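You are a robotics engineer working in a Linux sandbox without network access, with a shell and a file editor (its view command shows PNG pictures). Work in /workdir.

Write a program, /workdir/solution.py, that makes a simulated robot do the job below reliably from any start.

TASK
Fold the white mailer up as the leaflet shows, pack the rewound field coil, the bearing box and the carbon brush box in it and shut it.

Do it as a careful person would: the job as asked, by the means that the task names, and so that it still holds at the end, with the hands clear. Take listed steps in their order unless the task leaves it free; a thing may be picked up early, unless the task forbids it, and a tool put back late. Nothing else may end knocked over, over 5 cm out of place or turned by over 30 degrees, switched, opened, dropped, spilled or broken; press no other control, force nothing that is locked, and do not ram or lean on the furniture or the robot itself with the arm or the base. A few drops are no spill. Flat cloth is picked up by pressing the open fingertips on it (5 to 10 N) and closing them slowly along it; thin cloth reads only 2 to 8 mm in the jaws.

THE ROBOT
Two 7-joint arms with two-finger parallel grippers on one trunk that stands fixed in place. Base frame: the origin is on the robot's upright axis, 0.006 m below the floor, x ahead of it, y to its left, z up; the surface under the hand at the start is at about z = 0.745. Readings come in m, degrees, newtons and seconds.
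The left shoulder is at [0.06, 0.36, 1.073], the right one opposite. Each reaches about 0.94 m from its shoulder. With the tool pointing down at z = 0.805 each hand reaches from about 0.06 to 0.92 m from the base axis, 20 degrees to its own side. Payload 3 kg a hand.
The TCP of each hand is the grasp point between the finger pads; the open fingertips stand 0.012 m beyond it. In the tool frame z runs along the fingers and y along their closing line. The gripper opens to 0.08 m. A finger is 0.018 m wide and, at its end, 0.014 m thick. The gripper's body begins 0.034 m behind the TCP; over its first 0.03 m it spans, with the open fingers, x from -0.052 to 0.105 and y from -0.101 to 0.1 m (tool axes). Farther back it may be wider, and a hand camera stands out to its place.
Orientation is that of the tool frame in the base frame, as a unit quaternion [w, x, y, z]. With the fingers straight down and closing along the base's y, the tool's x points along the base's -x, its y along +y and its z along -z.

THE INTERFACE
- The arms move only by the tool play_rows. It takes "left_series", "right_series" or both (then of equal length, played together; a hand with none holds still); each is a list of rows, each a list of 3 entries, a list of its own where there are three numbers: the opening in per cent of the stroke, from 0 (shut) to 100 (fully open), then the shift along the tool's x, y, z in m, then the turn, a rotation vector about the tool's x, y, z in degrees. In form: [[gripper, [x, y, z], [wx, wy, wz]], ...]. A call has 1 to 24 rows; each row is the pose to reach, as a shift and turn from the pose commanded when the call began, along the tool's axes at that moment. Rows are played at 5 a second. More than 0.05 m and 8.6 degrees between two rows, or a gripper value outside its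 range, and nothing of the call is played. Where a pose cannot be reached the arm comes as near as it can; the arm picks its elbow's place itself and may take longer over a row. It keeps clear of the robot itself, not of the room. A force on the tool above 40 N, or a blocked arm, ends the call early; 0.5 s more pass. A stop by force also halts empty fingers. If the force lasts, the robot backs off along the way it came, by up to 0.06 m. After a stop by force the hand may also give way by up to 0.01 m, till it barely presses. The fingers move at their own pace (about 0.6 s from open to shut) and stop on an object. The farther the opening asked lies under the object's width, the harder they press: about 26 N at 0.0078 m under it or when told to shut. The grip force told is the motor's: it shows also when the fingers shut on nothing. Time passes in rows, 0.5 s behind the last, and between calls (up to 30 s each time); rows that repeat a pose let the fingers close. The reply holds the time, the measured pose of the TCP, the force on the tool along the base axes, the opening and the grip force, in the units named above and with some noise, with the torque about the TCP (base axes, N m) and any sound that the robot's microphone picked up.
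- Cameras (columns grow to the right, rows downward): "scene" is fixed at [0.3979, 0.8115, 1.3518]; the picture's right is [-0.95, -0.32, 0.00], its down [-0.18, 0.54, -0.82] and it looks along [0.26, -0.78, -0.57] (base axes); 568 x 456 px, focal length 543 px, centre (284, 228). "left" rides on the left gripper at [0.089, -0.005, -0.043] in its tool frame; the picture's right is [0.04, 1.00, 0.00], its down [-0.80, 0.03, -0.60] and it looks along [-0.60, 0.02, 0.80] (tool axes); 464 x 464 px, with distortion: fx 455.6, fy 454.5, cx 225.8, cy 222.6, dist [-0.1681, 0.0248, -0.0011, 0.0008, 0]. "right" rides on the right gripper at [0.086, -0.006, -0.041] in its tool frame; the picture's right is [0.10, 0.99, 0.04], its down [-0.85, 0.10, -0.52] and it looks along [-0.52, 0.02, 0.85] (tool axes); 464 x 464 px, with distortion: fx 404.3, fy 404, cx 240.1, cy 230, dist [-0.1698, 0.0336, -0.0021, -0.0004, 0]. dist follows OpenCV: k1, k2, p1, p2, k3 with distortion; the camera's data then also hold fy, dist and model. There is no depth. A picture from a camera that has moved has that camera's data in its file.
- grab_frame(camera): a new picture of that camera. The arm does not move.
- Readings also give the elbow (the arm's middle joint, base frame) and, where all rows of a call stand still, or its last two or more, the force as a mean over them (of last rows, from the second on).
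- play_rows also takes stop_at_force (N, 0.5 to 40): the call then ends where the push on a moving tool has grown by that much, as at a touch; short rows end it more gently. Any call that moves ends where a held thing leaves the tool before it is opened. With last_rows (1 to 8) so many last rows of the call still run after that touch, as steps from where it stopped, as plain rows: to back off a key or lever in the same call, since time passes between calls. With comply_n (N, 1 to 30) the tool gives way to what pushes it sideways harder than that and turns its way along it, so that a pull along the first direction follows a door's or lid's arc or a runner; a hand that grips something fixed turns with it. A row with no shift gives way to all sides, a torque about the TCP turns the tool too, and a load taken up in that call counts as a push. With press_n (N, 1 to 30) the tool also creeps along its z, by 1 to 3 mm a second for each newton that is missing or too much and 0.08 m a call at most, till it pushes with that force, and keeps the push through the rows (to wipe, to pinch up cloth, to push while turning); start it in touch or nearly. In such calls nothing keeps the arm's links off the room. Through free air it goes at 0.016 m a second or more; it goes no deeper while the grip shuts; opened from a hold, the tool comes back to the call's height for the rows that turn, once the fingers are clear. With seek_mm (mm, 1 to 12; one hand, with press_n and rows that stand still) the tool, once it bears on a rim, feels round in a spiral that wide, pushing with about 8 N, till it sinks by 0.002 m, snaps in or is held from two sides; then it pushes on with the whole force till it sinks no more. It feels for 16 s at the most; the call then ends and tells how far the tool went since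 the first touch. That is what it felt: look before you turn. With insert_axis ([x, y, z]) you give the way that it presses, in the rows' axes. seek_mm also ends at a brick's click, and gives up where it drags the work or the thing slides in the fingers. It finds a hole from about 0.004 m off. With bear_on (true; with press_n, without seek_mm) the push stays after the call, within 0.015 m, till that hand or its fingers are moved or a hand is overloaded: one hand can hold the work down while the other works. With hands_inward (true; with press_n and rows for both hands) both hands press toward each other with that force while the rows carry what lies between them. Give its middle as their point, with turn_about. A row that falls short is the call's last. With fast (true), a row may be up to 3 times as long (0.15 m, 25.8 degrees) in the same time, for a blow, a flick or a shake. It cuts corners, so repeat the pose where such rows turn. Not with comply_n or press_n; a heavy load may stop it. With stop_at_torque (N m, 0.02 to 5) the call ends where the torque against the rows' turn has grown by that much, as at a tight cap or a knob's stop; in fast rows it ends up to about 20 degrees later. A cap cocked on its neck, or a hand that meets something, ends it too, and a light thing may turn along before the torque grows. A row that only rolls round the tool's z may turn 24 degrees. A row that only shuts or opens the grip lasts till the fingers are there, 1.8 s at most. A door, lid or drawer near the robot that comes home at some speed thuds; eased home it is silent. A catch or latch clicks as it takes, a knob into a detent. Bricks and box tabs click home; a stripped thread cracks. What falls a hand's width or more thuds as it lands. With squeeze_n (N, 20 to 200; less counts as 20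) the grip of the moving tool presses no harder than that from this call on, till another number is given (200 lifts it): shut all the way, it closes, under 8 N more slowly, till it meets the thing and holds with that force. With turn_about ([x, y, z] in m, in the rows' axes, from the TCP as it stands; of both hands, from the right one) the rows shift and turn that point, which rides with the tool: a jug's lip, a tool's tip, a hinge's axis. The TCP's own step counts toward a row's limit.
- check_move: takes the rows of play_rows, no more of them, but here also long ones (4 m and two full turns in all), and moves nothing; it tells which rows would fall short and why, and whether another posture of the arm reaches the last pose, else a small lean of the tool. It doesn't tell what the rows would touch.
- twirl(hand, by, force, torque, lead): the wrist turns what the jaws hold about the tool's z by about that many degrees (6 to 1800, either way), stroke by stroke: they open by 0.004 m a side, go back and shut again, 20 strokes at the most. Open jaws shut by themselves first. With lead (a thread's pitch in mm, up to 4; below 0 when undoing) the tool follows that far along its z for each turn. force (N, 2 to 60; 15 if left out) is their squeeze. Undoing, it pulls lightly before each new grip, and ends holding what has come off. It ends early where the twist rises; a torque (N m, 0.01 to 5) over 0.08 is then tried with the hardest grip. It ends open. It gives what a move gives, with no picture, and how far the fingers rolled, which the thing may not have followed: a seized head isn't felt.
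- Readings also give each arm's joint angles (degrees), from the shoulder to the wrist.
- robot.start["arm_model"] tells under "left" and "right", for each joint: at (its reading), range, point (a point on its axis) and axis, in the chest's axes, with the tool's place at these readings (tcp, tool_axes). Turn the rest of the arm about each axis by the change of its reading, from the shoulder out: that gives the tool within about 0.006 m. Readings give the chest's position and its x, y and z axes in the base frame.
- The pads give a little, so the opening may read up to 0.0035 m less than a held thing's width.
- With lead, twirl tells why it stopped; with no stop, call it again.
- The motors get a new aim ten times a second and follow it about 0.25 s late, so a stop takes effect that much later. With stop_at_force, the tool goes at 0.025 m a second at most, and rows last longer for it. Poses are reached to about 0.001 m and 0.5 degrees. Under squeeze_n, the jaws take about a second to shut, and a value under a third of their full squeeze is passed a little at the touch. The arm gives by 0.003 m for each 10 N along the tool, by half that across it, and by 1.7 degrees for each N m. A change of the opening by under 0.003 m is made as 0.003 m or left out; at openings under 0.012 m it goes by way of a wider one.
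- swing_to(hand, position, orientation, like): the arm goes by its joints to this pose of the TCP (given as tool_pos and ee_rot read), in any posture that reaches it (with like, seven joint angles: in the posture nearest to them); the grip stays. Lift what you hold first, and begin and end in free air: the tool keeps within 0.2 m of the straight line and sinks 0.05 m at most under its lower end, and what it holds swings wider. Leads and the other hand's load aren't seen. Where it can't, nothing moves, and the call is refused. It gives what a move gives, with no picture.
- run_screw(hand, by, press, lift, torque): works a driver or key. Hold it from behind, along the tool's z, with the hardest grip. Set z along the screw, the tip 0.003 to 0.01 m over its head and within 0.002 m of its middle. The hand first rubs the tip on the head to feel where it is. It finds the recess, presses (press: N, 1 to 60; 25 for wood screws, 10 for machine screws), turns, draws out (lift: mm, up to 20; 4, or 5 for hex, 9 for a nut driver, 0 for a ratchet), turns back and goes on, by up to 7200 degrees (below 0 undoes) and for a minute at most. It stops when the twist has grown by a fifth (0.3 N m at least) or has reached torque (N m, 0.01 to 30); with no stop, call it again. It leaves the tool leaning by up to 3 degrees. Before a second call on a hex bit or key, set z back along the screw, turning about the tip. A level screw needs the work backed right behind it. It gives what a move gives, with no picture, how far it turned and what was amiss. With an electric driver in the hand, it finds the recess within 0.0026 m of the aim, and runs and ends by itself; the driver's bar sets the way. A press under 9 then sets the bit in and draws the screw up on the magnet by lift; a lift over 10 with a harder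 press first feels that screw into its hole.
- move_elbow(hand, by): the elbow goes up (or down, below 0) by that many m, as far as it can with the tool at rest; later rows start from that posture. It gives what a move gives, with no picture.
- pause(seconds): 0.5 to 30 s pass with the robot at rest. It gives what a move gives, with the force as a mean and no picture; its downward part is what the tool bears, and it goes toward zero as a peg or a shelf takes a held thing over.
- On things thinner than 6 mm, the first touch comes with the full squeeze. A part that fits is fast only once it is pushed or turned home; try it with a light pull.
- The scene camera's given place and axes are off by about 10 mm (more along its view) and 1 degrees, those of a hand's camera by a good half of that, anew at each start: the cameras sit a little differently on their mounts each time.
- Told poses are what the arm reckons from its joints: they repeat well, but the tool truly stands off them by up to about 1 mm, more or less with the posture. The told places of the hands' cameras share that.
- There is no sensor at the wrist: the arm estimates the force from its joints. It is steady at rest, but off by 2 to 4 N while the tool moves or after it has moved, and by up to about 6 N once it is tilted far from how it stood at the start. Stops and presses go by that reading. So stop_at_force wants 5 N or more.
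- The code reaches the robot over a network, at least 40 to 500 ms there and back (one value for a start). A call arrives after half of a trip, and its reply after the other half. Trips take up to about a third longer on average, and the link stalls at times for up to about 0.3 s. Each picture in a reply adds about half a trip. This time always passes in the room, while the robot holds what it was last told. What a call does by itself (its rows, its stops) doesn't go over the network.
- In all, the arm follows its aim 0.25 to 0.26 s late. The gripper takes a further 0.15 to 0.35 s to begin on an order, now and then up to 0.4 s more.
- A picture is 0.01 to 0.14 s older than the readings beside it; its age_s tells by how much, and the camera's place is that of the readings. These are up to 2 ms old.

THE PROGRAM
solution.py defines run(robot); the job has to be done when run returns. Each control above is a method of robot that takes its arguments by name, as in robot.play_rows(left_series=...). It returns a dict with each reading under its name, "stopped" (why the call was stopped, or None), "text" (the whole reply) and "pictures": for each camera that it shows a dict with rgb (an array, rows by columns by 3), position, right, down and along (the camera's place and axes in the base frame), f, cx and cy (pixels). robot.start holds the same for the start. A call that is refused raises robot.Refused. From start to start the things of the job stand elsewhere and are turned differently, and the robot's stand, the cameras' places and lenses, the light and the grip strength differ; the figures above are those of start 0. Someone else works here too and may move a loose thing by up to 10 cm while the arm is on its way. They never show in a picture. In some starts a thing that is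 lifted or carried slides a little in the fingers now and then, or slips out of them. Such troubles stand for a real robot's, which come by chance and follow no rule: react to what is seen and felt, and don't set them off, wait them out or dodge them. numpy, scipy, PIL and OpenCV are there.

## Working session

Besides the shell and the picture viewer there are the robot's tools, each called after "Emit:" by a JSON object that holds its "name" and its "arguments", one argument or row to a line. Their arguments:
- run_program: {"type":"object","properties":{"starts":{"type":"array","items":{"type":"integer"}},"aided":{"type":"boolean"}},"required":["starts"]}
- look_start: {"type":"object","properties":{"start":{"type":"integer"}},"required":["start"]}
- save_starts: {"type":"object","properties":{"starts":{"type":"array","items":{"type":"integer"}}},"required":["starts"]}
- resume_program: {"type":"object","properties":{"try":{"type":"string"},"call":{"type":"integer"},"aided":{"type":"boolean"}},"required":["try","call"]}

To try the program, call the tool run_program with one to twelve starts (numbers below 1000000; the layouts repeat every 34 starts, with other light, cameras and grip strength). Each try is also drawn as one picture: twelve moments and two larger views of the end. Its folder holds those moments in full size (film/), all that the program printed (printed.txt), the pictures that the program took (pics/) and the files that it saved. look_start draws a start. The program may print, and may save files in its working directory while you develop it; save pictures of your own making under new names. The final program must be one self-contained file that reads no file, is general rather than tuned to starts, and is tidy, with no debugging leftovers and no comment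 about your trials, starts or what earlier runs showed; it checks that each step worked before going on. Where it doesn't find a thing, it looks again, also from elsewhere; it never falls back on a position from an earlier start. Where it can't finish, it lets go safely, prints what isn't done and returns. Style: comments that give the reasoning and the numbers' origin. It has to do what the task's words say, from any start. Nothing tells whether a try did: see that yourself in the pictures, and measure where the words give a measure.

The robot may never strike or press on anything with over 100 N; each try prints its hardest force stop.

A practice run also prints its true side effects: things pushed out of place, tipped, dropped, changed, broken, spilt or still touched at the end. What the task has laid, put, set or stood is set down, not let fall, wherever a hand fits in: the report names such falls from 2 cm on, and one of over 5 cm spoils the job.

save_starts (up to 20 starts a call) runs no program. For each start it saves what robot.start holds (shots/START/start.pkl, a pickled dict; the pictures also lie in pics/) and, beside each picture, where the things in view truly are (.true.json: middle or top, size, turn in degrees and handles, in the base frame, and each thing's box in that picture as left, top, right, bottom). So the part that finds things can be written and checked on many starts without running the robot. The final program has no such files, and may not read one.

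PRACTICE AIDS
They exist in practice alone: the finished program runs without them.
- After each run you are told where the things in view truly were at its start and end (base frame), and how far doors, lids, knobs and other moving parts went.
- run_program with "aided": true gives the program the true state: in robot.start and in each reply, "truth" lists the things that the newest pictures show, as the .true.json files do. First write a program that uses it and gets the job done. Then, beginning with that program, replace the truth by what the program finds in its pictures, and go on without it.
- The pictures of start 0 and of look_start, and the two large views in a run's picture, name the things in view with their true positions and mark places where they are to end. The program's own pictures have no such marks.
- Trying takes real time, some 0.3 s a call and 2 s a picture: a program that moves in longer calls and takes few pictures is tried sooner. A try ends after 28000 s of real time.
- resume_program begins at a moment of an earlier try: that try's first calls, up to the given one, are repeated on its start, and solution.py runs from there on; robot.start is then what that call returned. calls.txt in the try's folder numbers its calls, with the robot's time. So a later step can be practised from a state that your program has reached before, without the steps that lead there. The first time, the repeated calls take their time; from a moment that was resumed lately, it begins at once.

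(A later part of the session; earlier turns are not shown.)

```bash
cd /workdir && cat src/5_fold.py
```

```text
# ---------------------------------------------------------------- folding (all in the mailer frame)
#
# A crease keeps about 0.6 of the angle to which it was bent, less 9 degrees, so each one is bent
# well past where it is to stay.  The mailer weighs next to nothing: one hand holds it while the
# other folds.  Poses are written for the right hand and mirrored for the left.

UPRIGHT = 89   # a side wall only rolls in between a front and a back wall that stand at 84 to 91 degrees


def press_down(arms, side, x, y, R, newtons, over=None):
    """Hold the card on the bench with the open fingertips."""
    on_card = mirrored(resting((x, y, CARD), R, corners=tip_corners(OPEN)), side)
    arms.move(side, [shifted(on_card, z=70), shifted(on_card, z=6)], OPEN, over=over)
    arms.move(side, shifted(on_card, z=-newtons / STIFFNESS), step=2.5)


def check_grip(arms, side, least, most, what):
    if not least < arms.opening(side) < most:
        raise Setback(f"the {NAME[side]} hand does not hold {what}")


def on_front_wall(side, angle, inward):
    """The grip near the front wall's end; leaning `inward`, it leaves room for the other hand."""
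    grip = at((np.interp(inward, (0, 30), (55, 64)), -61.5, 53.5), tool(0, inward), (0, 0, 0))
    return about(FRONT_CREASE, "x", 90 - angle) @ mirrored(grip, side)


def pinch_front_wall(arms, side, angle=UPRIGHT, inward=0):
    """Take the front wall as a handle.  Returns the hand's pose."""
    grip = on_front_wall(side, angle, inward)
    arms.move(side, [shifted(grip, z=70), shifted(grip, z=24)], 70, over=ABOVE_ALL)
    arms.move(side, grip, step=6)
    arms.jaws(side, 0)
    check_grip(arms, side, 1.5, 5, "the front wall")
    return grip


def fold_front(arms):
    """The front wall hangs over the bench's edge.  A fingertip gets under it and bends it over to
    139 degrees, where its ears meet the side walls."""
    def on_wall(angle):
        # With more than 15 degrees of lean, the hand would come down on the robot's own stand.
        # So the wall's edge rides on the side of the fingers till the tip can reach in farther.
        R = tool(80, *(np.interp(angle, (75, 135), ends) for ends in ((0, 5), (15, 0))))
        wall = panel_frames({"front": angle})["front"]
        return mirrored(poking(apply(wall, (60, np.interp(angle, (0, 45), (-117.5, -111.5)), 0)), R, -wall[:3, 2]), LEFT)

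    holder = tool(90, 0, -45)
    below = shifted(on_wall(0), z=-15)
    arms.move_both({LEFT: shifted(below, y=-20, z=120), RIGHT: at((45, 25, 100), holder)}, {LEFT: 0, RIGHT: OPEN}, step=30)
    press_down(arms, RIGHT, 45, 25, holder, 22)
    arms.move(LEFT, shifted(below, y=-20, z=30), hold=1)
    if arms.move(LEFT, [shifted(below, y=-20), shifted(below, y=-7)], step=5, stop_at_force=8):
        raise Setback("there is no room under the front wall")
    arms.move(LEFT, [shifted(below, y=-1), on_wall(0)], step=4)
    arms.move(LEFT, [on_wall(a) for a in np.linspace(0, 139, 18)], step=10, hold=1)
    arms.move(LEFT, [on_wall(a) for a in np.linspace(139, 45, 9)] + [shifted(on_wall(45), y=-10, z=60)])
    arms.nudge(RIGHT, z=70)


def wing_grip(angle, tilt=0, width=0, inset=0, slant=0):
    """The right hand round the flat right wing, with the back wall at `angle` and the floor tipped
    up by `tilt`.  The finger behind the wing touches it."""
    flat = at((125, 199.5 - inset, 1.5), tool(180, 55, slant - 90), (0, width / 2, 0))
    return about(FRONT_CREASE, "x", tilt) @ panel_frames({"back": angle})["back"] @ flat


def fold_back(arms, place):
    """Lift the blank by its front wall, take the right lid wing from the side and swing lid and
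    back wall over together: the back wall's crease has the longest lever, so only it gives.
    On the way the blank is brought back from the bench's edge, to `place` (base frame)."""
    under = wing_grip(20, width=OPEN, slant=28)   # slanted to keep the hand's body off the bench
    arms.move(RIGHT, shifted(under, x=90, z=80), OPEN, over=200)
    handle = pinch_front_wall(arms, LEFT)
    # Far out, the right wrist only gets behind the wing if that is turned toward it.
    far = np.interp(place[0, 3], (470, 540), (0, 1))
    arms.frame = place @ flat_pose(50 * far, 0, -17 * far)
    arms.move(LEFT, pose((0, 0, 65), turn("y", -17)) @ handle, step=10)
    arms.move(RIGHT, [shifted(under, x=60), under])
    check_grip(arms, LEFT, 1.5, 5, "the front wall")
    arms.move_both({LEFT: handle, RIGHT: wing_grip(4, 23, OPEN)}, step=10)
    # The jaws lag two rows behind the arm, so they are told each opening that much earlier.
    arms.move(RIGHT, [wing_grip(4, 23, w) for w in (70, 55, 40, 25, 10, 3, 3)], [60, 45, 30, 15, 5, 0, 0], hold=2)
    check_grip(arms, RIGHT, 1.5, 5, "the lid wing")
    arms.move(RIGHT, [wing_grip(a, np.interp(a, (4, 50), (23, 0))) for a in np.linspace(4, 90, 14)])
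    arms.frame = place
    arms.move_both({LEFT: handle, RIGHT: wing_grip(90)}, step=8)
    # The upright lid holds the blank down while the left hand moves out of its way.
    arms.move(RIGHT, wing_grip(90, inset=4), step=2)
    arms.move(LEFT, None, 50)
    arms.move(LEFT, [shifted(handle, z=40), shifted(handle, x=-150, z=40)], OPEN)
    press_down(arms, LEFT, 200, 0, tool(0, 20), 18)
    arms.move(RIGHT, [wing_grip(a, inset=2) for a in np.linspace(90, 137, 9)], hold=2)
    arms.move(RIGHT, [wing_grip(a, inset=2) for a in np.linspace(135, 64, 11)])
    arms.jaws(RIGHT, 60)
    arms.move(RIGHT, arms.here(RIGHT) @ pose((0, 0, -60)))


def fold_ear(arms, side, wall, wall_angle, over):
    """Push an ear round to 140 degrees with the shut fingers; it springs back to about 70."""
    end = 1 if wall == "back" else -1
    corners = np.vstack([tip_corners(0), tip_corners(0) - (0, 0, 10)]) - (0, 0, TIP)

    def on_ear(angle, gap=0):
        # These leans keep the hand's body clear of the bench, the lid and its wing.
        if wall == "back":
            R = tool(np.interp(angle, (0, 112), (152, 230)), 50, np.interp(angle, (0, 40, 112), (-5, 0, 21)))
        else:
            R = tool(np.interp(angle, (0, 112), (160, 130)), np.interp(angle, (60, 140), (40, 25)), -5)
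        name = (wall + " ear", RIGHT)
        ear = panel_frames({wall: wall_angle + 3 * cos_sin(angle)[1], name: angle})[name]
        out = -ear[:3, 2]
        return mirrored(at(apply(ear, (133, end * 96.5, 0)) + out * (gap - (corners @ R.T @ out).min()), R), side)

    start = on_ear(0, 8)
    way_in = [shifted(start, side * x, end * y, z) for x, y, z in ((70, 18, 50), (45, 18, 10), (5, 14, 2), (0, 0, 0))]
    arms.move(side, way_in, 0, over=over)
    arms.move(side, [on_ear(a) for a in np.linspace(0, 140, 14)], hold=1)
    arms.move(side, [on_ear(a) for a in np.linspace(140, 60, 7)] + [shifted(on_ear(60), x=side * 50, z=50)])


def fold_ears(arms, angles, side):
    press_down(arms, -side, 200, 0, tool(0, 20), 18, ABOVE_ALL)
    over = ABOVE_ALL
    for wall in ("back", "front"):
        if angles[wall + " ear", side] < 55:
            fold_ear(arms, side, wall, angles[wall], over)
            over = None


def astride(side, x, z, inward, width):
    """Jaws across the side wall, camera to the robot: the inner fingertip is at (x, z)."""
    return mirrored(at((x, 0, z), tool(90, inward, 8), (0, width / 2 + 7, TIP)), side)


# Places (x, z, lean) of the fingertip that pushes a side wall from 45 degrees to upright.
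STANDING_UP = [(170, 76, 35), (140, 90, 28), (115, 95, 18), (97, 95, 14)]


def under_side(side, out=0, up=0):
    return mirrored(at((205 + out, 0, 31 + up), tool(180, 65)), side)


def get_under_side(arms, side, handle, over=None):
    """The other hand lifts the mailer by `handle`, so that this one gets under the flat side wall."""
    arms.move(side, [under_side(side, 60, 70), under_side(side, 55, 5)], 0, over=over)
    arms.move(-side, pose((0, 0, 45), turn("y", -10 * side)) @ handle, step=10)
    arms.move(side, under_side(side))
    arms.move(-side, handle, step=10)
    check_grip(arms, -side, 1.5, 5, "the front wall")


def raise_side(arms, side):
    half_up = mirrored(at((192, 0, 55), tool(150, 50)), side)
    arms.move(side, [under_side(side), half_up] + [astride(side, *place, 0) for place in STANDING_UP], step=10)


def squeezing(side, width):
    """The outer pad's upper edge lies on the side wall.  Leaning 20 degrees, the inner finger lifts
    the tabs a little as it closes; level, they would jam on the floor short of their slots."""
    x, lean = (np.interp(width, (38, 46), ends) for ends in ((99.5, 103), (-20, -8)))
    return mirrored(at((x, 0, 44), tool(90, lean, 8), (0, -width / 2, TIP - 17)), side)


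def roll_over(arms, side):
    """From the upright side wall on: the inner finger rolls its upper half over the ears and down."""
    arms.move(side, [astride(side, 95, 97, 10, w) for w in (5, 15, 30, 46)], [15, 30, 46, 46])
    over = [astride(side, *place, 46) for place in ((80, 101, 5), (62, 92, 0), (52, 73, 0), (52, 50, 0))]
    if arms.move(side, over + [squeezing(side, 46)], step=5, stop_at_force=20):
        raise Setback(f"the {NAME[side]} side wall does not go over its ears")


def press_tabs_home(arms, side):
    """The jaws bring the tabs over their slots and push them in, till they click.  With the jaws
    off again, the palm comes down on the wall's narrow top and seats them fully."""
    arms.clicked = False
    for widths in ([38, 32, 27], [23, 19, 16]):
        arms.move(side, [squeezing(side, w) for w in widths], widths, hold=2)
    for width in (7, 4, 8, 0):   # the doubled wall is 9.5 thick
        arms.move(side, mirrored(at((95, 2, 26), tool(90, 0, 8)), side), step=4)
        arms.jaws(side, 16)
        arms.jaws(side, width)
        check_grip(arms, side, 8, 20, "its side wall")
        arms.bear_down(side, 31)
        arms.nudge(side, z=5, width=15, hold=2)
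        arms.bear_down(side, 31)
        if arms.clicked:
            break
    arms.jaws(side, 46)
    arms.nudge(side, z=70)


def crease_first_side(arms, angles):
    """Bend the right side wall up once, so that it stays off the bench when both hands have let go.
    Folding the ears has pushed the front wall out by some 10 degrees; that is put right too."""
    get_under_side(arms, RIGHT, pinch_front_wall(arms, LEFT, angles["front"] + 8), ABOVE_ALL)
    raise_side(arms, RIGHT)
    arms.move(LEFT, [on_front_wall(LEFT, a, 0) for a in (76, UPRIGHT, UPRIGHT, 80, 71)], step=8)
    arms.move(RIGHT, [astride(RIGHT, *place, 0) for place in STANDING_UP[::-1] + [(200, 62, 35), (250, 90, 35)]], step=12)
    # Card may cling to a pad, so a fingertip on the wall's edge keeps it down while the jaws come off.
    on_edge = about(FRONT_CREASE, "x", 90 - 71) @ poking((70, -68.5, 64), tool(180, 50), (0, 0, 1))
    arms.move(RIGHT, shifted(on_edge, y=-4, z=12), over=160)
    arms.move(RIGHT, shifted(on_edge, y=1, z=-3), step=3)
    arms.jaws(LEFT, 40)
    arms.move(LEFT, arms.here(LEFT) @ pose((0, 0, -60)))


def lock_first_side(arms, angles):
    """The right wall only rolls over ears that are down.  So the left hand lays its nearly level
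    fingers on the highest corners of the two left ears and closes them, which draws front and back
    wall upright and holds the mailer.  A wall that lags has the higher corner and so the better grip."""
    def corner(wall, angle):
        ear = panel_frames({wall: angle, (wall + " ear", RIGHT): angles[wall + " ear", LEFT]})[wall + " ear", RIGHT]
        return apply(ear, (126.5, 120 if wall == "back" else -120, CARD / 2))

    def span(front, back):
        """The opening that has the corners 12 mm outside the pads, 5 within the fingers' backs."""
        return corner("back", back)[1] - corner("front", front)[1] - 24

    def on_ears(back, width, z, roll=0):
        _, y, top = corner("back", back)
        return mirrored(at((108, y, top + z), tool(180, 82, -roll), (-9, width / 2 + 12, 0)), LEFT)

    # At first the corners are too far apart.  So the hand, rolled a little, fetches the back one.
    front, back = angles["front"], next((a for a in range(60, 76) if span(angles["front"], a) < OPEN), 76)
    start = on_ears(angles["back"], OPEN, 7, 4)
    arms.move_both({LEFT: [shifted(start, x=-90, z=60), shifted(start, x=-40, z=16), start],
                    RIGHT: [under_side(RIGHT, 60, 70), under_side(RIGHT, 40)]},
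                   {LEFT: OPEN, RIGHT: 0}, over=ABOVE_ALL, hold=2)
    press = arms.force(LEFT)[2] + 14   # tilted this far, the hand reads a force even in free air
    arms.bear_down(LEFT, press)
    z = 7 + arms.here(LEFT)[2, 3] - start[2, 3]
    arms.move(LEFT, [on_ears(a, OPEN, z, 4) for a in np.linspace(angles["back"], back, 5)]
              + [on_ears(back, OPEN, z + 1)], step=4, hold=2)
    arms.bear_down(LEFT, press, 2)
    raise_side(arms, RIGHT)
    for share in (1 / 3, 1 / 2, 1):
        z = arms.here(LEFT)[2, 3] - on_ears(back, OPEN, 0)[2, 3]
        front, back = (angle + share * (UPRIGHT - angle) for angle in (front, back))
        width = min(span(front, back), OPEN)
        arms.move(LEFT, [arms.here(LEFT), on_ears(back, width, z)], width, step=1, hold=2)
        arms.bear_down(LEFT, press, 1)
    roll_over(arms, RIGHT)
    press_tabs_home(arms, RIGHT)
    arms.move(LEFT, [shifted(arms.here(LEFT), z=35), shifted(arms.here(LEFT), x=-90, z=55)])


def lock_second_side(arms, angles):
    """Front and back wall now stand by themselves, and their ears lie on the flat left wall.  The
    open jaws go in between the ears and spread, which bends both to 160 degrees: they stay near 90."""
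    def between_ears(x, z=42):
        return mirrored(at((x, 0, z), tool(180, 60)), LEFT)

    handle = pinch_front_wall(arms, RIGHT, inward=30)
    over = ABOVE_ALL
    if angles["outer", LEFT] < 20:
        arms.move(LEFT, [between_ears(190, 120), between_ears(155)], 50, over=over)
        arms.move(LEFT, between_ears(62), step=10)
        arms.move(LEFT, [between_ears(62)] * 3, [60, 68, 73], hold=3)
        arms.move(LEFT, None, 50, hold=1)
        arms.move(LEFT, between_ears(155), step=12)
        over = None
    get_under_side(arms, LEFT, handle, over)
    raise_side(arms, LEFT)
    roll_over(arms, LEFT)
    arms.jaws(RIGHT, 50)   # the left hand is about to lean into this one's place
    arms.move(RIGHT, handle @ pose((0, 0, -130)))
    press_tabs_home(arms, LEFT)


def front_fingertip(R, width):
    """Inner and outer edge of that fingertip which is nearer to the robot."""
    return np.array([[0, -np.sign(R[1, 1]) * y, TIP] for y in (width / 2, width / 2 + 14)])


def fold_wing(arms, side):
    """With the lid upright, one finger goes round the wing's crease and the other stays behind the
    lid; then the jaws squeeze the wing flat on the lid, which also makes a firm hold of the lid."""
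    R = tool(180, 80)

    def on_wing(angle, gap=0):
        wing = panel_frames({"back": 90, ("wing", RIGHT): angle})["wing", RIGHT]
        out = -wing[:3, 2]
        place = apply(wing, (121, 197, 0)) + out * (gap + 1.5 * abs(out[0]))
        return mirrored(poking(place, R, out, front_fingertip(R, 50)), side)

    start = on_wing(0, 12)
    arms.move(side, [shifted(start, x=side * 90, z=60), shifted(start, x=side * 50), start], 50, over=ABOVE_ALL)
    arms.move(side, [on_wing(a) for a in np.linspace(0, 155, 17)])
    shutting = [mirrored(at((56, y, 137), R), side) for y in (68, 64, 62, 61, 60)]
    arms.move(side, shutting, [35, 25, 15, 5, 0], hold=2)
    check_grip(arms, side, 4.5, 12, "the lid and its wing")


def let_wing_go(arms, side):
    arms.nudge(side, y=-12, width=50, hold=2)
    arms.nudge(side, x=side * 40, y=-2, step=8)
    arms.nudge(side, x=side * 80, z=20)


def on_tuck(angle, gap=0):
    """The left hand's front finger on the tuck flap of the upright lid.  At 108 degrees the jaws,
    38 apart, clasp the corner: that finger lies on the flap and the other one behind the lid."""
    R = tool(0, 10, np.interp(angle, (0, 108), (-20, -30)))
    tuck = panel_frames({"back": 90, "tuck": angle})["tuck"]
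    out = -tuck[:3, 2]
    place = apply(tuck, (0, 244 + np.interp(angle, (50, 108), (44, 37)), 0)) + out * gap
    return mirrored(resting(place, R, out, front_fingertip(R, 38)), LEFT)


def shut_lid(arms, angles):
    """Fold both wings and the tuck flap, and swing the lid down with the flap held in."""
    def on_lid(angle, ahead, width):
        place = apply(panel_frames({"back": 90, "lid": angle})["lid"], (0, 217, -1.5))
        return mirrored(at(place, tool(0, 10, ahead), (0, -width / 2, TIP)), LEFT)

    for side in SIDES:
        # The other hand steadies the lid by its flap and presses the box on the bench through it.
        flap = mirrored(at((30, 61.5, 212), tool(0, 10)), -side)
        arms.move(-side, [shifted(flap, z=50), flap], 70, over=ABOVE_ALL)
        arms.jaws(-side, 0)
        check_grip(arms, -side, 1.5, 5, "the tuck flap")
        arms.nudge(-side, z=-3)
        fold_wing(arms, side)
        if side == LEFT:
            let_wing_go(arms, LEFT)
            arms.jaws(RIGHT, 50)
            arms.move(RIGHT, [shifted(flap, z=50), shifted(flap, x=180, z=70)], step=30)
    arms.jaws(LEFT, 38)
    start = on_tuck(0, 15)
    arms.move(LEFT, start, over=265)
    arms.move(LEFT, [on_tuck(a) for a in np.linspace(0, 108, 16)], step=8)
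    let_wing_go(arms, RIGHT)
    # The flap's tip passes inside the front wall if it is bent by 104 degrees or more.
    arms.move(LEFT, [about(LID_CREASE, "x", a) @ on_tuck(108) for a in np.linspace(0, 72, 19)])
    # Now the flap is 16 mm in.  The front finger makes way and the other one presses the lid home.
    arms.move(LEFT, [on_lid(72, 30, 46), on_lid(73, 20, 60), on_lid(74, 15, 60)], 60)
    arms.move(LEFT, [on_lid(a, 10, 60) for a in (78, 82, 86, 89, 92)], step=3, hold=2)
    arms.nudge(LEFT, z=60)
```

```bash
cd /workdir && cat src/3_sight.py; cat res rg sm lf full show
```

```text
# ---------------------------------------------------------------- pictures

class View:
    """A hand camera's picture, as the logarithm of its colours, and the camera's told pose."""

    def __init__(self, side, picture, hand, width):
        self.side, self.lens = side, picture
        axes = np.array([picture[axis] for axis in ("right", "down", "along")]).T
        self.told = self.camera = pose(1000 * np.array(picture["position"]), axes)
        self.log = np.log(cv2.GaussianBlur(np.float32(picture["rgb"]), (0, 0), 0.7) + 10)
        # The hand's own fingers are blanked out, with 8 mm to spare for the camera's error.
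        hidden = np.zeros(self.log.shape[:2], np.uint8)
        for sign in SIDES:
            finger = [(x, sign * (width / 2 + y), z) for x in (-17, 17) for y, z in
                      ((-8, TIP + 8), (22, TIP + 8), (-8, -20), (34, -20))]
            cv2.fillConvexPoly(hidden, cv2.convexHull(np.int32(self.pixels(hand, finger))), 1)
        self.log[hidden > 0] = np.nan

    def correct(self, error):
        self.camera = self.told @ pose(error[:3], turn(error[3:], 1))

    def pixels(self, frame, points):
        local = apply(inverse(self.camera) @ frame, points)
        depth = np.maximum(local[..., 2], 1)
        x, y = local[..., 0] / depth, local[..., 1] / depth
        k1, k2, p1, p2, k3 = self.lens.get("dist", np.zeros(5))
        r = np.minimum(x * x + y * y, 1.2)   # far outside the picture the formula would fold back
        gain = 1 + k1 * r + k2 * r ** 2 + k3 * r ** 3 + 2 * p1 * np.clip(y, -1, 1) + 2 * p2 * np.clip(x, -1, 1)
        return np.stack([self.lens["f"] * (x * gain + p2 * r) + self.lens["cx"],
                         self.lens.get("fy", self.lens["f"]) * (y * gain + p1 * r) + self.lens["cy"]], -1)

    def at_pixels(self, pixels):
        """Log colours at a table of pixels; NaN where the picture shows nothing."""
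        return cv2.remap(self.log, np.float32(pixels), None, cv2.INTER_LINEAR, borderValue=(np.nan,) * 3)

    def colours(self, frame, points):
        return self.at_pixels(self.pixels(frame, points))


def grid(x0, x1, y0, y1, pitch, z=0):
    x, y = np.meshgrid(np.arange(x0, x1, pitch), np.arange(y0, y1, pitch))
    return np.stack([x, y, 0 * x + z], -1)


def median(values):
    """Median over the first axis of whatever was seen; NaN where nothing was."""
    return np.ma.median(np.ma.masked_invalid(values), axis=0).filled(np.nan)


# ---------------------------------------------------------------- fitting the mailer to pictures

# Wood lacks blue.  Taking off most of the red makes this measure nearly blind to shade.
PALENESS = np.float32([-0.7, 0, 1])
HIDDEN = 90   # the angle of a panel that is folded away, and so is not looked for


class Edges:
    """Points on those edges of the mailer that a view shows.  `free` ones stand against the
    background; the others are creases, or edges in front of more card."""

    def __init__(self, view, frame, angles):
        self.view = view
        frames = np.array(list(panel_frames(angles).values()))
        self.eye = apply(inverse(frame), view.camera[:3, 3])
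        owner, flat, along, outward = OUTLINE
        turns = frames[owner, :3, :3]
        points = np.einsum("nij,nj->ni", turns, flat) + frames[owner, :3, 3]
        # The cut edges are brown, so the white ends with the face that is turned to the camera.
        facing = np.sign(((self.eye - points) * turns[:, :, 2]).sum(1, keepdims=True)) * CARD / 2
        flat, points = flat + facing * (0, 0, 1), points + facing * turns[:, :, 2]
        across = np.cross(points - self.eye, np.einsum("nij,nj->ni", turns, along))
        across /= np.linalg.norm(across, axis=1, keepdims=True)
        across *= np.sign(np.einsum("ni,nij,nj->n", across, turns, outward))[:, None]
        within, beside, beyond = (self.depths(frames, points + d * across) for d in (-1.5, 3, 7))
        for depths in (within, beside):
            depths[owner, np.arange(len(owner))] = np.inf
        free = np.isinf(beyond.min(0))
        parallel = abs(np.einsum("ni,ni->n", frames[beyond.argmin(0), :3, 2], turns[:, :, 2])) > 0.9
        keep = ((within.min(0) > -2) & (beyond.min(0) > -15) & (np.isinf(beside.min(0)) == free)
                & ~(parallel & (beyond.min(0) < 20)))
        self.owner, self.flat, self.points, self.across = owner[keep], flat[keep], points[keep], across[keep]
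        self.free = free[keep]
        self.pixels = view.pixels(frame, self.points)
        self.normals = view.pixels(frame, self.points + self.across) - self.pixels
        self.normals /= np.linalg.norm(self.normals, axis=1, keepdims=True) + 1e-9

    def depths(self, frames, points):
        """How far behind each point its line of sight meets each panel; infinite if it misses."""
        depths = []
        for T, (_, _, _, outline) in zip(frames, PANELS.values()):
            eye, rays = apply(inverse(T), self.eye), (points - self.eye) @ T[:3, :3]
            t = (CARD / 2 - eye[2]) / (rays[:, 2] + 1e-9)
            normals = outward_normals(outline)
            hit = ((eye + t[:, None] * rays)[:, :2] @ normals.T < (outline * normals).sum(1) + 1).all(1)
            depths.append(np.where(hit & (t > 0), (t - 1) * np.linalg.norm(rays, axis=1), np.inf))
        return np.array(depths)

    def strengths(self, reach):
        """Offsets across the edges, in pixels, and how much of an edge each of them shows."""
        offsets = np.arange(-reach - 1.5, reach + 1.6, 0.5)
        colours = self.view.at_pixels(self.pixels[:, None] + offsets[:, None] * self.normals[:, None])
        drop = colours[:, :-6] - colours[:, 6:]
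        # Against the bench, blue drops by 0.4 and more; card on card differs by about 0.15.
        outer = np.minimum(drop[..., 2] / 0.4, drop @ PALENESS / 0.12)
        return offsets[3:-3], np.where(self.free[:, None], np.maximum(outer, 0), abs(drop[..., 1]) / 0.15)


def agreement(views, frame, angles, reach):
    """For each edge point in sight: from -1 if the pictures show no edge near it to 1 if they do."""
    best = np.concatenate([Edges(view, frame, angles).strengths(reach)[1].max(1) for view in views])
    return 2 * np.minimum(best[np.isfinite(best)], 1) - 1


def merit(views, frame, angles):
    """How much of the pictures this state of the mailer explains, beyond chance."""
    return sum(agreement(views, frame, angles, 3) - 0.2)


def search_mailer(views, frame, angles, xs, ys, yaws):
    """Of these shifts and turns of `frame`, the one that has most card just inside the mailer's
    outline and least just outside."""
    shifts = np.array([(x, y, 0) for x in xs for y in ys])
    band = 0.7 * (xs[1] - xs[0])
    scores = np.zeros((len(yaws), len(shifts)))
    for view in views:
        edges = Edges(view, frame, angles)
        steady = edges.free & (edges.points[:, 2] < 70)   # the open lid sways too much to go by
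        points, across = edges.points[steady][::3], edges.across[steady][::3]
        for score, yaw in zip(scores, yaws):
            inside, outside = (view.colours(frame, shifts[:, None] + (points + d * across) @ turn("z", yaw).T)
                               for d in (-band, band))
            score += np.nansum(np.clip((inside - outside) @ PALENESS, -0.3, 0.3), axis=1)
    yaw, shift = np.unravel_index(scores.argmax(), scores.shape)
    return frame @ flat_pose(*shifts[shift, :2], yaws[yaw])


def fit_mailer(views, frame, angles, reaches, creases=(), errors=None):
    """Draw the model's edges onto the nearest ones in the pictures, by shifting and turning the
    mailer, by bending `creases` and, if they are given, by changing the cameras' `errors`."""
    for reach in reaches:
        found = []
        for view in views:
            edges = Edges(view, frame, angles)
            offsets, strengths = edges.strengths(reach)
            strengths = np.nan_to_num(strengths) * (1 - 0.4 * (offsets / (reach + 2)) ** 2)
            found.append((edges, offsets[strengths.argmax(1)], np.minimum(strengths.max(1), 1)))

        def changed(p):
            bent = {name: angles.get(name, 0) + d for name, d in zip(creases, p[3:])}
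            moved = errors and {side: errors[side] + d for side, d in zip(SIDES, p[-12:].reshape(2, 6))}
            return frame @ flat_pose(*p[:3]), {**angles, **bent}, moved

        def misfit(p):
            new_frame, new_angles, new_errors = changed(p)
            frames = np.array(list(panel_frames(new_angles).values()))
            terms = [p / 30]
            for edges, offset, weight in found:
                if errors:
                    edges.view.correct(new_errors[edges.view.side])
                T = frames[edges.owner]
                pixels = edges.view.pixels(new_frame, np.einsum("nij,nj->ni", T[:, :3, :3], edges.flat) + T[:, :3, 3])
                miss = ((pixels - edges.pixels) * edges.normals).sum(1) - offset
                terms.append(weight * miss / np.sqrt(1 + (2 * miss / reach) ** 2))   # strays count little
            # The cameras are said to be off by about 5 mm and half a degree.
            return np.concatenate(terms + [3 * e / np.repeat((5, 0.5), 3) for e in (new_errors or {}).values()])

        best = least_squares(misfit, np.zeros(3 + len(creases) + 12 * bool(errors)), method="lm").x
        misfit(best)
        frame, angles, errors = changed(best)
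    return frame, angles, errors


def read_mailer(views, frame, angles, guess, shifts):
    """The mailer's frame and angles.  Creases in `guess` may stand anyhow; other half folded ones
    may have swayed; flat and locked ones stay as they were."""
    angles = angles | guess
    frame = search_mailer(views, frame, angles, shifts, shifts, shifts / 3)
    loose = [name for name in PANELS if 0 < angles[name] < 80 or guess.get(name, HIDDEN) != HIDDEN]
    for name in loose:
        trials = range(111, -1, -3) if name in guess else angles[name] + np.arange(-18, 19, 3)
        angles = max((angles | {name: angle} for angle in trials), key=partial(merit, views, frame))
    return fit_mailer(views, frame, angles, (6, 4, 3, 2), loose)[:2]


# ---------------------------------------------------------------- finding the goods

# name: (weights on log red, green and blue, each row of which has to come out high; length; width).
# The weights set the thing off from wood and card; the coil's second row rules out plain red.
GOODS = {"rewound field coil": ([(1, -0.9, -0.25), (0, 2.5, -2.5)], 50, 42),
         "bearing box": ([(-1, 0, 1)], 45, 45),
         "carbon brush box": ([(-0.3, 1.8, -1)], 55, 34)}
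GOODS_TOP = 16


def morph(image, how, size, shape=cv2.MORPH_ELLIPSE):
    return cv2.morphologyEx(np.float32(image), how, cv2.getStructuringElement(shape, (int(size) | 1,) * 2))


def spot(name, points, colours, wood):
    """Blobs of this thing's colour and size in a map, best first, as (x, y, heading of the length)."""
    weights, length, width = GOODS[name]
    mm = 1 / (points[0, 1, 0] - points[0, 0, 0])
    likeness = np.fmax((colours @ np.transpose(weights)).min(-1), max(min(weights @ wood), 0))
    likeness = morph(cv2.GaussianBlur(likeness, (0, 0), mm), cv2.MORPH_CLOSE, 26 * mm)   # fills print and tapes
    likeness -= morph(likeness, cv2.MORPH_OPEN, 70 * mm, cv2.MORPH_RECT)                 # drops larger things
    core = morph(likeness, cv2.MORPH_OPEN, 22 * mm)                                      # drops thinner ones
    found = []
    while core.max() > 0.05:
        peak = np.unravel_index(core.argmax(), core.shape)
        labels = ndimage.label(morph(likeness > core[peak] / 2, cv2.MORPH_OPEN, 9 * mm) + (core >= core[peak]))[0]
        blob = labels == labels[peak]
        (x, y), size, heading = cv2.minAreaRect(np.float32(points[blob][:, :2]))
        misfit = max(abs(max(size) - length - 3), abs(min(size) - width - 2))   # a side face shows too
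        if misfit < 16:
            found.append((core[peak] * (1 - misfit / 20), (x, y, heading + 90 * (size[1] > size[0]))))
        core[morph(blob, cv2.MORPH_DILATE, 30 * mm) > 0] = 0
    return [np.array(place) for _, place in sorted(found, reverse=True)]


# ---------------------------------------------------------------- looking

SHOULDER = (360, 60)   # the right one, in the bench frame
BENCH_MAP = grid(-700, 700, 200, 1000, 2)


def stretch(side, x, y):
    return np.hypot(x - side * SHOULDER[0], y - SHOULDER[1])


def nearer_hand(x):
    return RIGHT if x > 0 else LEFT


class Eyes:
    """What the hand cameras have found out about the bench, the mailer and the goods."""

    def __init__(self, arms):
        self.arms = arms
        self.errors = {side: np.zeros(6) for side in SIDES}
        self.bench = BENCH   # till its true height has been felt
        self.mailer, self.angles = None, dict.fromkeys(PANELS, 0)
        self.white = self.wood = None
        self.places = {}

    def view(self, side):
        picture = self.arms.call("grab_frame", camera=NAME[side])["pictures"][NAME[side]]
        view = View(side, picture, self.arms.measured(side), self.arms.opening(side))
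        view.correct(self.errors[side])
        return view

    def views_from(self, frame, poses):
        self.arms.frame = frame
        views = []
        for T in poses:
            self.arms.move_both({side: mirrored(T, side) for side in SIDES}, dict.fromkeys(SIDES, OPEN),
                                over=ABOVE_ALL, hold=1)
            views += [self.view(side) for side in SIDES]
            self.arms.unwind()
        return views

    def survey(self, x=250):
        """Three views from each hand, which together cover all of the bench that is within reach."""
        return self.views_from(self.bench, [pose((x, 380, 500), tool(camera, 0, -7)) for camera in (120, 85, 45)])

    def colours(self, views, points):
        """The bench from above, with the card as white."""
        return median([view.colours(self.bench, points) - self.white[view.side] for view in views])

    def find_blank(self, views):
        rough = search_mailer(views, self.bench, {}, np.arange(-400, 401, 20), np.arange(340, 821, 20),
                              np.arange(0, 360, 6))
        self.mailer = fit_mailer(views, rough, {}, (16, 10, 6, 3))[0]

    def calibrate(self, views):
        """The flat blank serves as a target: it tells how the cameras really sit, and their colour casts."""
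        self.mailer[2, 3] = self.bench[2, 3]
        self.mailer, _, self.errors = fit_mailer(views, self.mailer, {}, (16, 10, 6, 3, 2), (), self.errors)
        self.white = {side: median(np.vstack([view.colours(self.mailer, grid(-220, 220, -50, 50, 10)).reshape(-1, 3)
                                              for view in views if view.side == side])) for side in SIDES}
        colours = self.colours(views, BENCH_MAP[::4, ::4])
        self.wood = median(colours[colours[..., 0] - colours[..., 2] > 0.2])

    def bare_wood(self, views):
        """Where the map shows the bench's own hue, and a frame on its front edge, ahead of the robot."""
        hue, wood = np.diff(self.colours(views, BENCH_MAP)), np.diff(self.wood)
        bare = np.linalg.norm(hue - wood, axis=-1) < 0.55 * np.linalg.norm(wood)
        bare = morph(morph(bare, cv2.MORPH_CLOSE, 3), cv2.MORPH_OPEN, 7) > 0
        x, y, _ = BENCH_MAP[1:][bare[1:] & ~bare[:-1] & np.isfinite(hue[:-1, :, 0])].T
        slopes, offsets = np.linspace(-0.25, 0.25, 101), np.arange(200, 600, 6)
        votes = np.array([np.histogram(y - slope * x, offsets)[0] for slope in slopes])
        slope, offset = np.unravel_index(votes.argmax(), votes.shape)
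        return bare, flat_pose(0, offsets[offset] + 3, np.degrees(np.arctan(slopes[slope])))

    def look_at(self, name, x, y):
        """Look down on a place from 350 mm; where the thing lies, if it is within 150 mm of there."""
        side = nearer_hand(x)
        self.arms.frame = self.bench
        # The camera looks 35 degrees ahead of the fingers; far out, the wrist cannot undo all of that.
        R = tool(90, 0, np.interp(stretch(side, x, y), (600, 750, 850), (-25, -5, 15)))
        self.arms.move_both({side: at((x, y, GOODS_TOP), R, (-110, 0, 245)), -side: mirrored(ASIDE, -side)},
                            {side: OPEN}, over=ABOVE_ALL, hold=1)
        self.arms.unwind()
        points = grid(x - 180, x + 180, y - 180, y + 180, 1, GOODS_TOP)
        return next(iter(spot(name, points, self.colours([self.view(side)], points), self.wood)), None)

    def likely_places(self, name):
        yield from self.places.get(name, [])[:3]
        for x in (250, 400):
            points = BENCH_MAP + (0, 0, GOODS_TOP)
            yield from spot(name, points, self.colours(self.survey(x), points), self.wood)[:3]

    def find(self, name):
        for x, y, *_ in self.likely_places(name):
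            place = self.look_at(name, x, y) if stretch(nearer_hand(x), x, y) < 900 else None
            if place is not None:
                self.places[name] = [place]
                return place
        raise Setback(f"the {name} is nowhere to be seen")

    def watch(self, *guesses):
        """Look at the mailer from both ends, and update its place and angles.  A guess names the
        creases that the last step has bent, with their likely angles; the best one is taken."""
        for T in (pose((170, -30, 310), tool(20, 5)), pose((200, -90, 420), tool(40))):
            views = self.views_from(self.mailer, [T])
            for shifts in (np.arange(-16, 17, 4), np.arange(-130, 131, 10)):   # it may have been shoved
                fits = [read_mailer(views, self.mailer, self.angles, guess, shifts) for guess in guesses or [{}]]
                best = max(fits, key=lambda fit: merit(views, *fit))
                if agreement(views, *best, 2).mean() > 0.4:
                    self.mailer, self.angles = best
                    return
        raise Setback("the mailer does not look as it should")


#!/bin/bash
# ./res folder call firststep laststep   (0 find,1-3 clear,4 square,5 front,6 back,7-8 ears,9 crease,10 lock1,11 lock2,12-14 pack,15 watch,16 shut)
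cat > /workdir/solution.py <<F
import sys; sys.path.insert(0,'/workdir/dev')
import core, aid
def run(robot):
    j=aid.resume(robot,'$1',$2)
    aid.guarded(lambda:all(j.carry_out(*s) for s in list(j.steps())[$3:$4+1]))
F
/workdir/build
#!/bin/bash
# ./rg folder from to
awk -v a=$2 -v b=$3 '{k=($1 ~ /^[0-9]+$/)?$1:$2; if (k ~ /^[0-9]+$/) c=k+0; if (c>=a && c<=b) print}' /workdir/runs/$1/out.txt | cut -c1-210
#!/bin/bash
# summary of the last N runs
for d in $(ls -d /workdir/runs/*/ | sort -V | tail -${1:-1}); do echo $d; grep "watch\|^##\|^   !" $d/out.txt | grep -v "held thing" | cut -c1-230; done
#!/bin/bash
# filtered log of the last N runs (default 1)
for d in $(ls -d /workdir/runs/*/ | sort -V | tail -${1:-1}); do echo $d; grep -v "views_from\|set_down\|pick_up\|park\|look_at\|slide_b\|feel_b" $d/out.txt | awk -v n=${2:-0} '{k=($1 ~ /^[0-9]+$/)?$1:$2; if (k !~ /^[0-9]+$/ || k+0>=n) print}'; done
#!/bin/bash
cat > /workdir/solution.py <<F
import sys; sys.path.insert(0,'/workdir/dev')
import core, aid
def run(robot):
    aid.S.cheat=${1:-True}
    aid.guarded(lambda:core.run(robot))
F
/workdir/build
#!/usr/bin/env python3
import sys,glob,cv2,numpy as np,os
a=sys.argv[1:]
ds=sorted(glob.glob('/workdir/runs/*/'),key=lambda d:int(os.path.basename(d[:-1]).split('_')[0]))
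d=ds[-1]; sc=1; cols=3; sel=None
for x in a:
    if x.startswith('r'): d=[q for q in ds if int(os.path.basename(q[:-1]).split('_')[0])==int(x[1:])][0]
    elif x.startswith('s'): sc=float(x[1:])
    elif x.startswith('c'): cols=int(x[1:])
    else: sel=x
fs=[f for f in sorted(glob.glob(d+'pics/*.png')) if not os.path.basename(f).startswith('000')]
if sel: fs=eval('fs[%s]'%sel) if ':' in sel else [fs[int(i)] for i in sel.split(',')]
ims=[]
for f in fs:
    i=cv2.imread(f)
    if 'scene' not in f: i=i[::-1,::-1]
    i=cv2.resize(i,(int(464*sc*i.shape[1]/i.shape[0]),int(464*sc)),interpolation=cv2.INTER_CUBIC); cv2.putText(i,os.path.basename(f)[:-4],(3,15),0,.5,(0,255,255),1); ims.append(i)
rows=[np.hstack(ims[i:i+cols]) for i in range(0,len(ims),cols)]; W=max(r.shape[1] for r in rows)
cv2.imwrite('/workdir/tmp/a.png',np.vstack([np.pad(r,((0,0),(0,W-r.shape[1]),(0,0))) for r in rows])); print(d,len(fs))
```

```bash
cd /workdir; ls runs | tail -12; ls dev; ls runs/068_start11
```

```text
065_start1
066_start1
066_start14
066_start5
067_start10
067_start11
067_start15
067_start9
068_start11
068_start17
068_start23
068_start7
__pycache__
aid.py
clear.py
core.py
data.py
ed.py
fake.py
geo.py
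jl.py
kin.py
lib.py
rd.py
scan1.py
steps.py
tab.py
vis.py
calls.txt
film
film.png
log.pkl
out.txt
pics
printed.txt
solution.py
```

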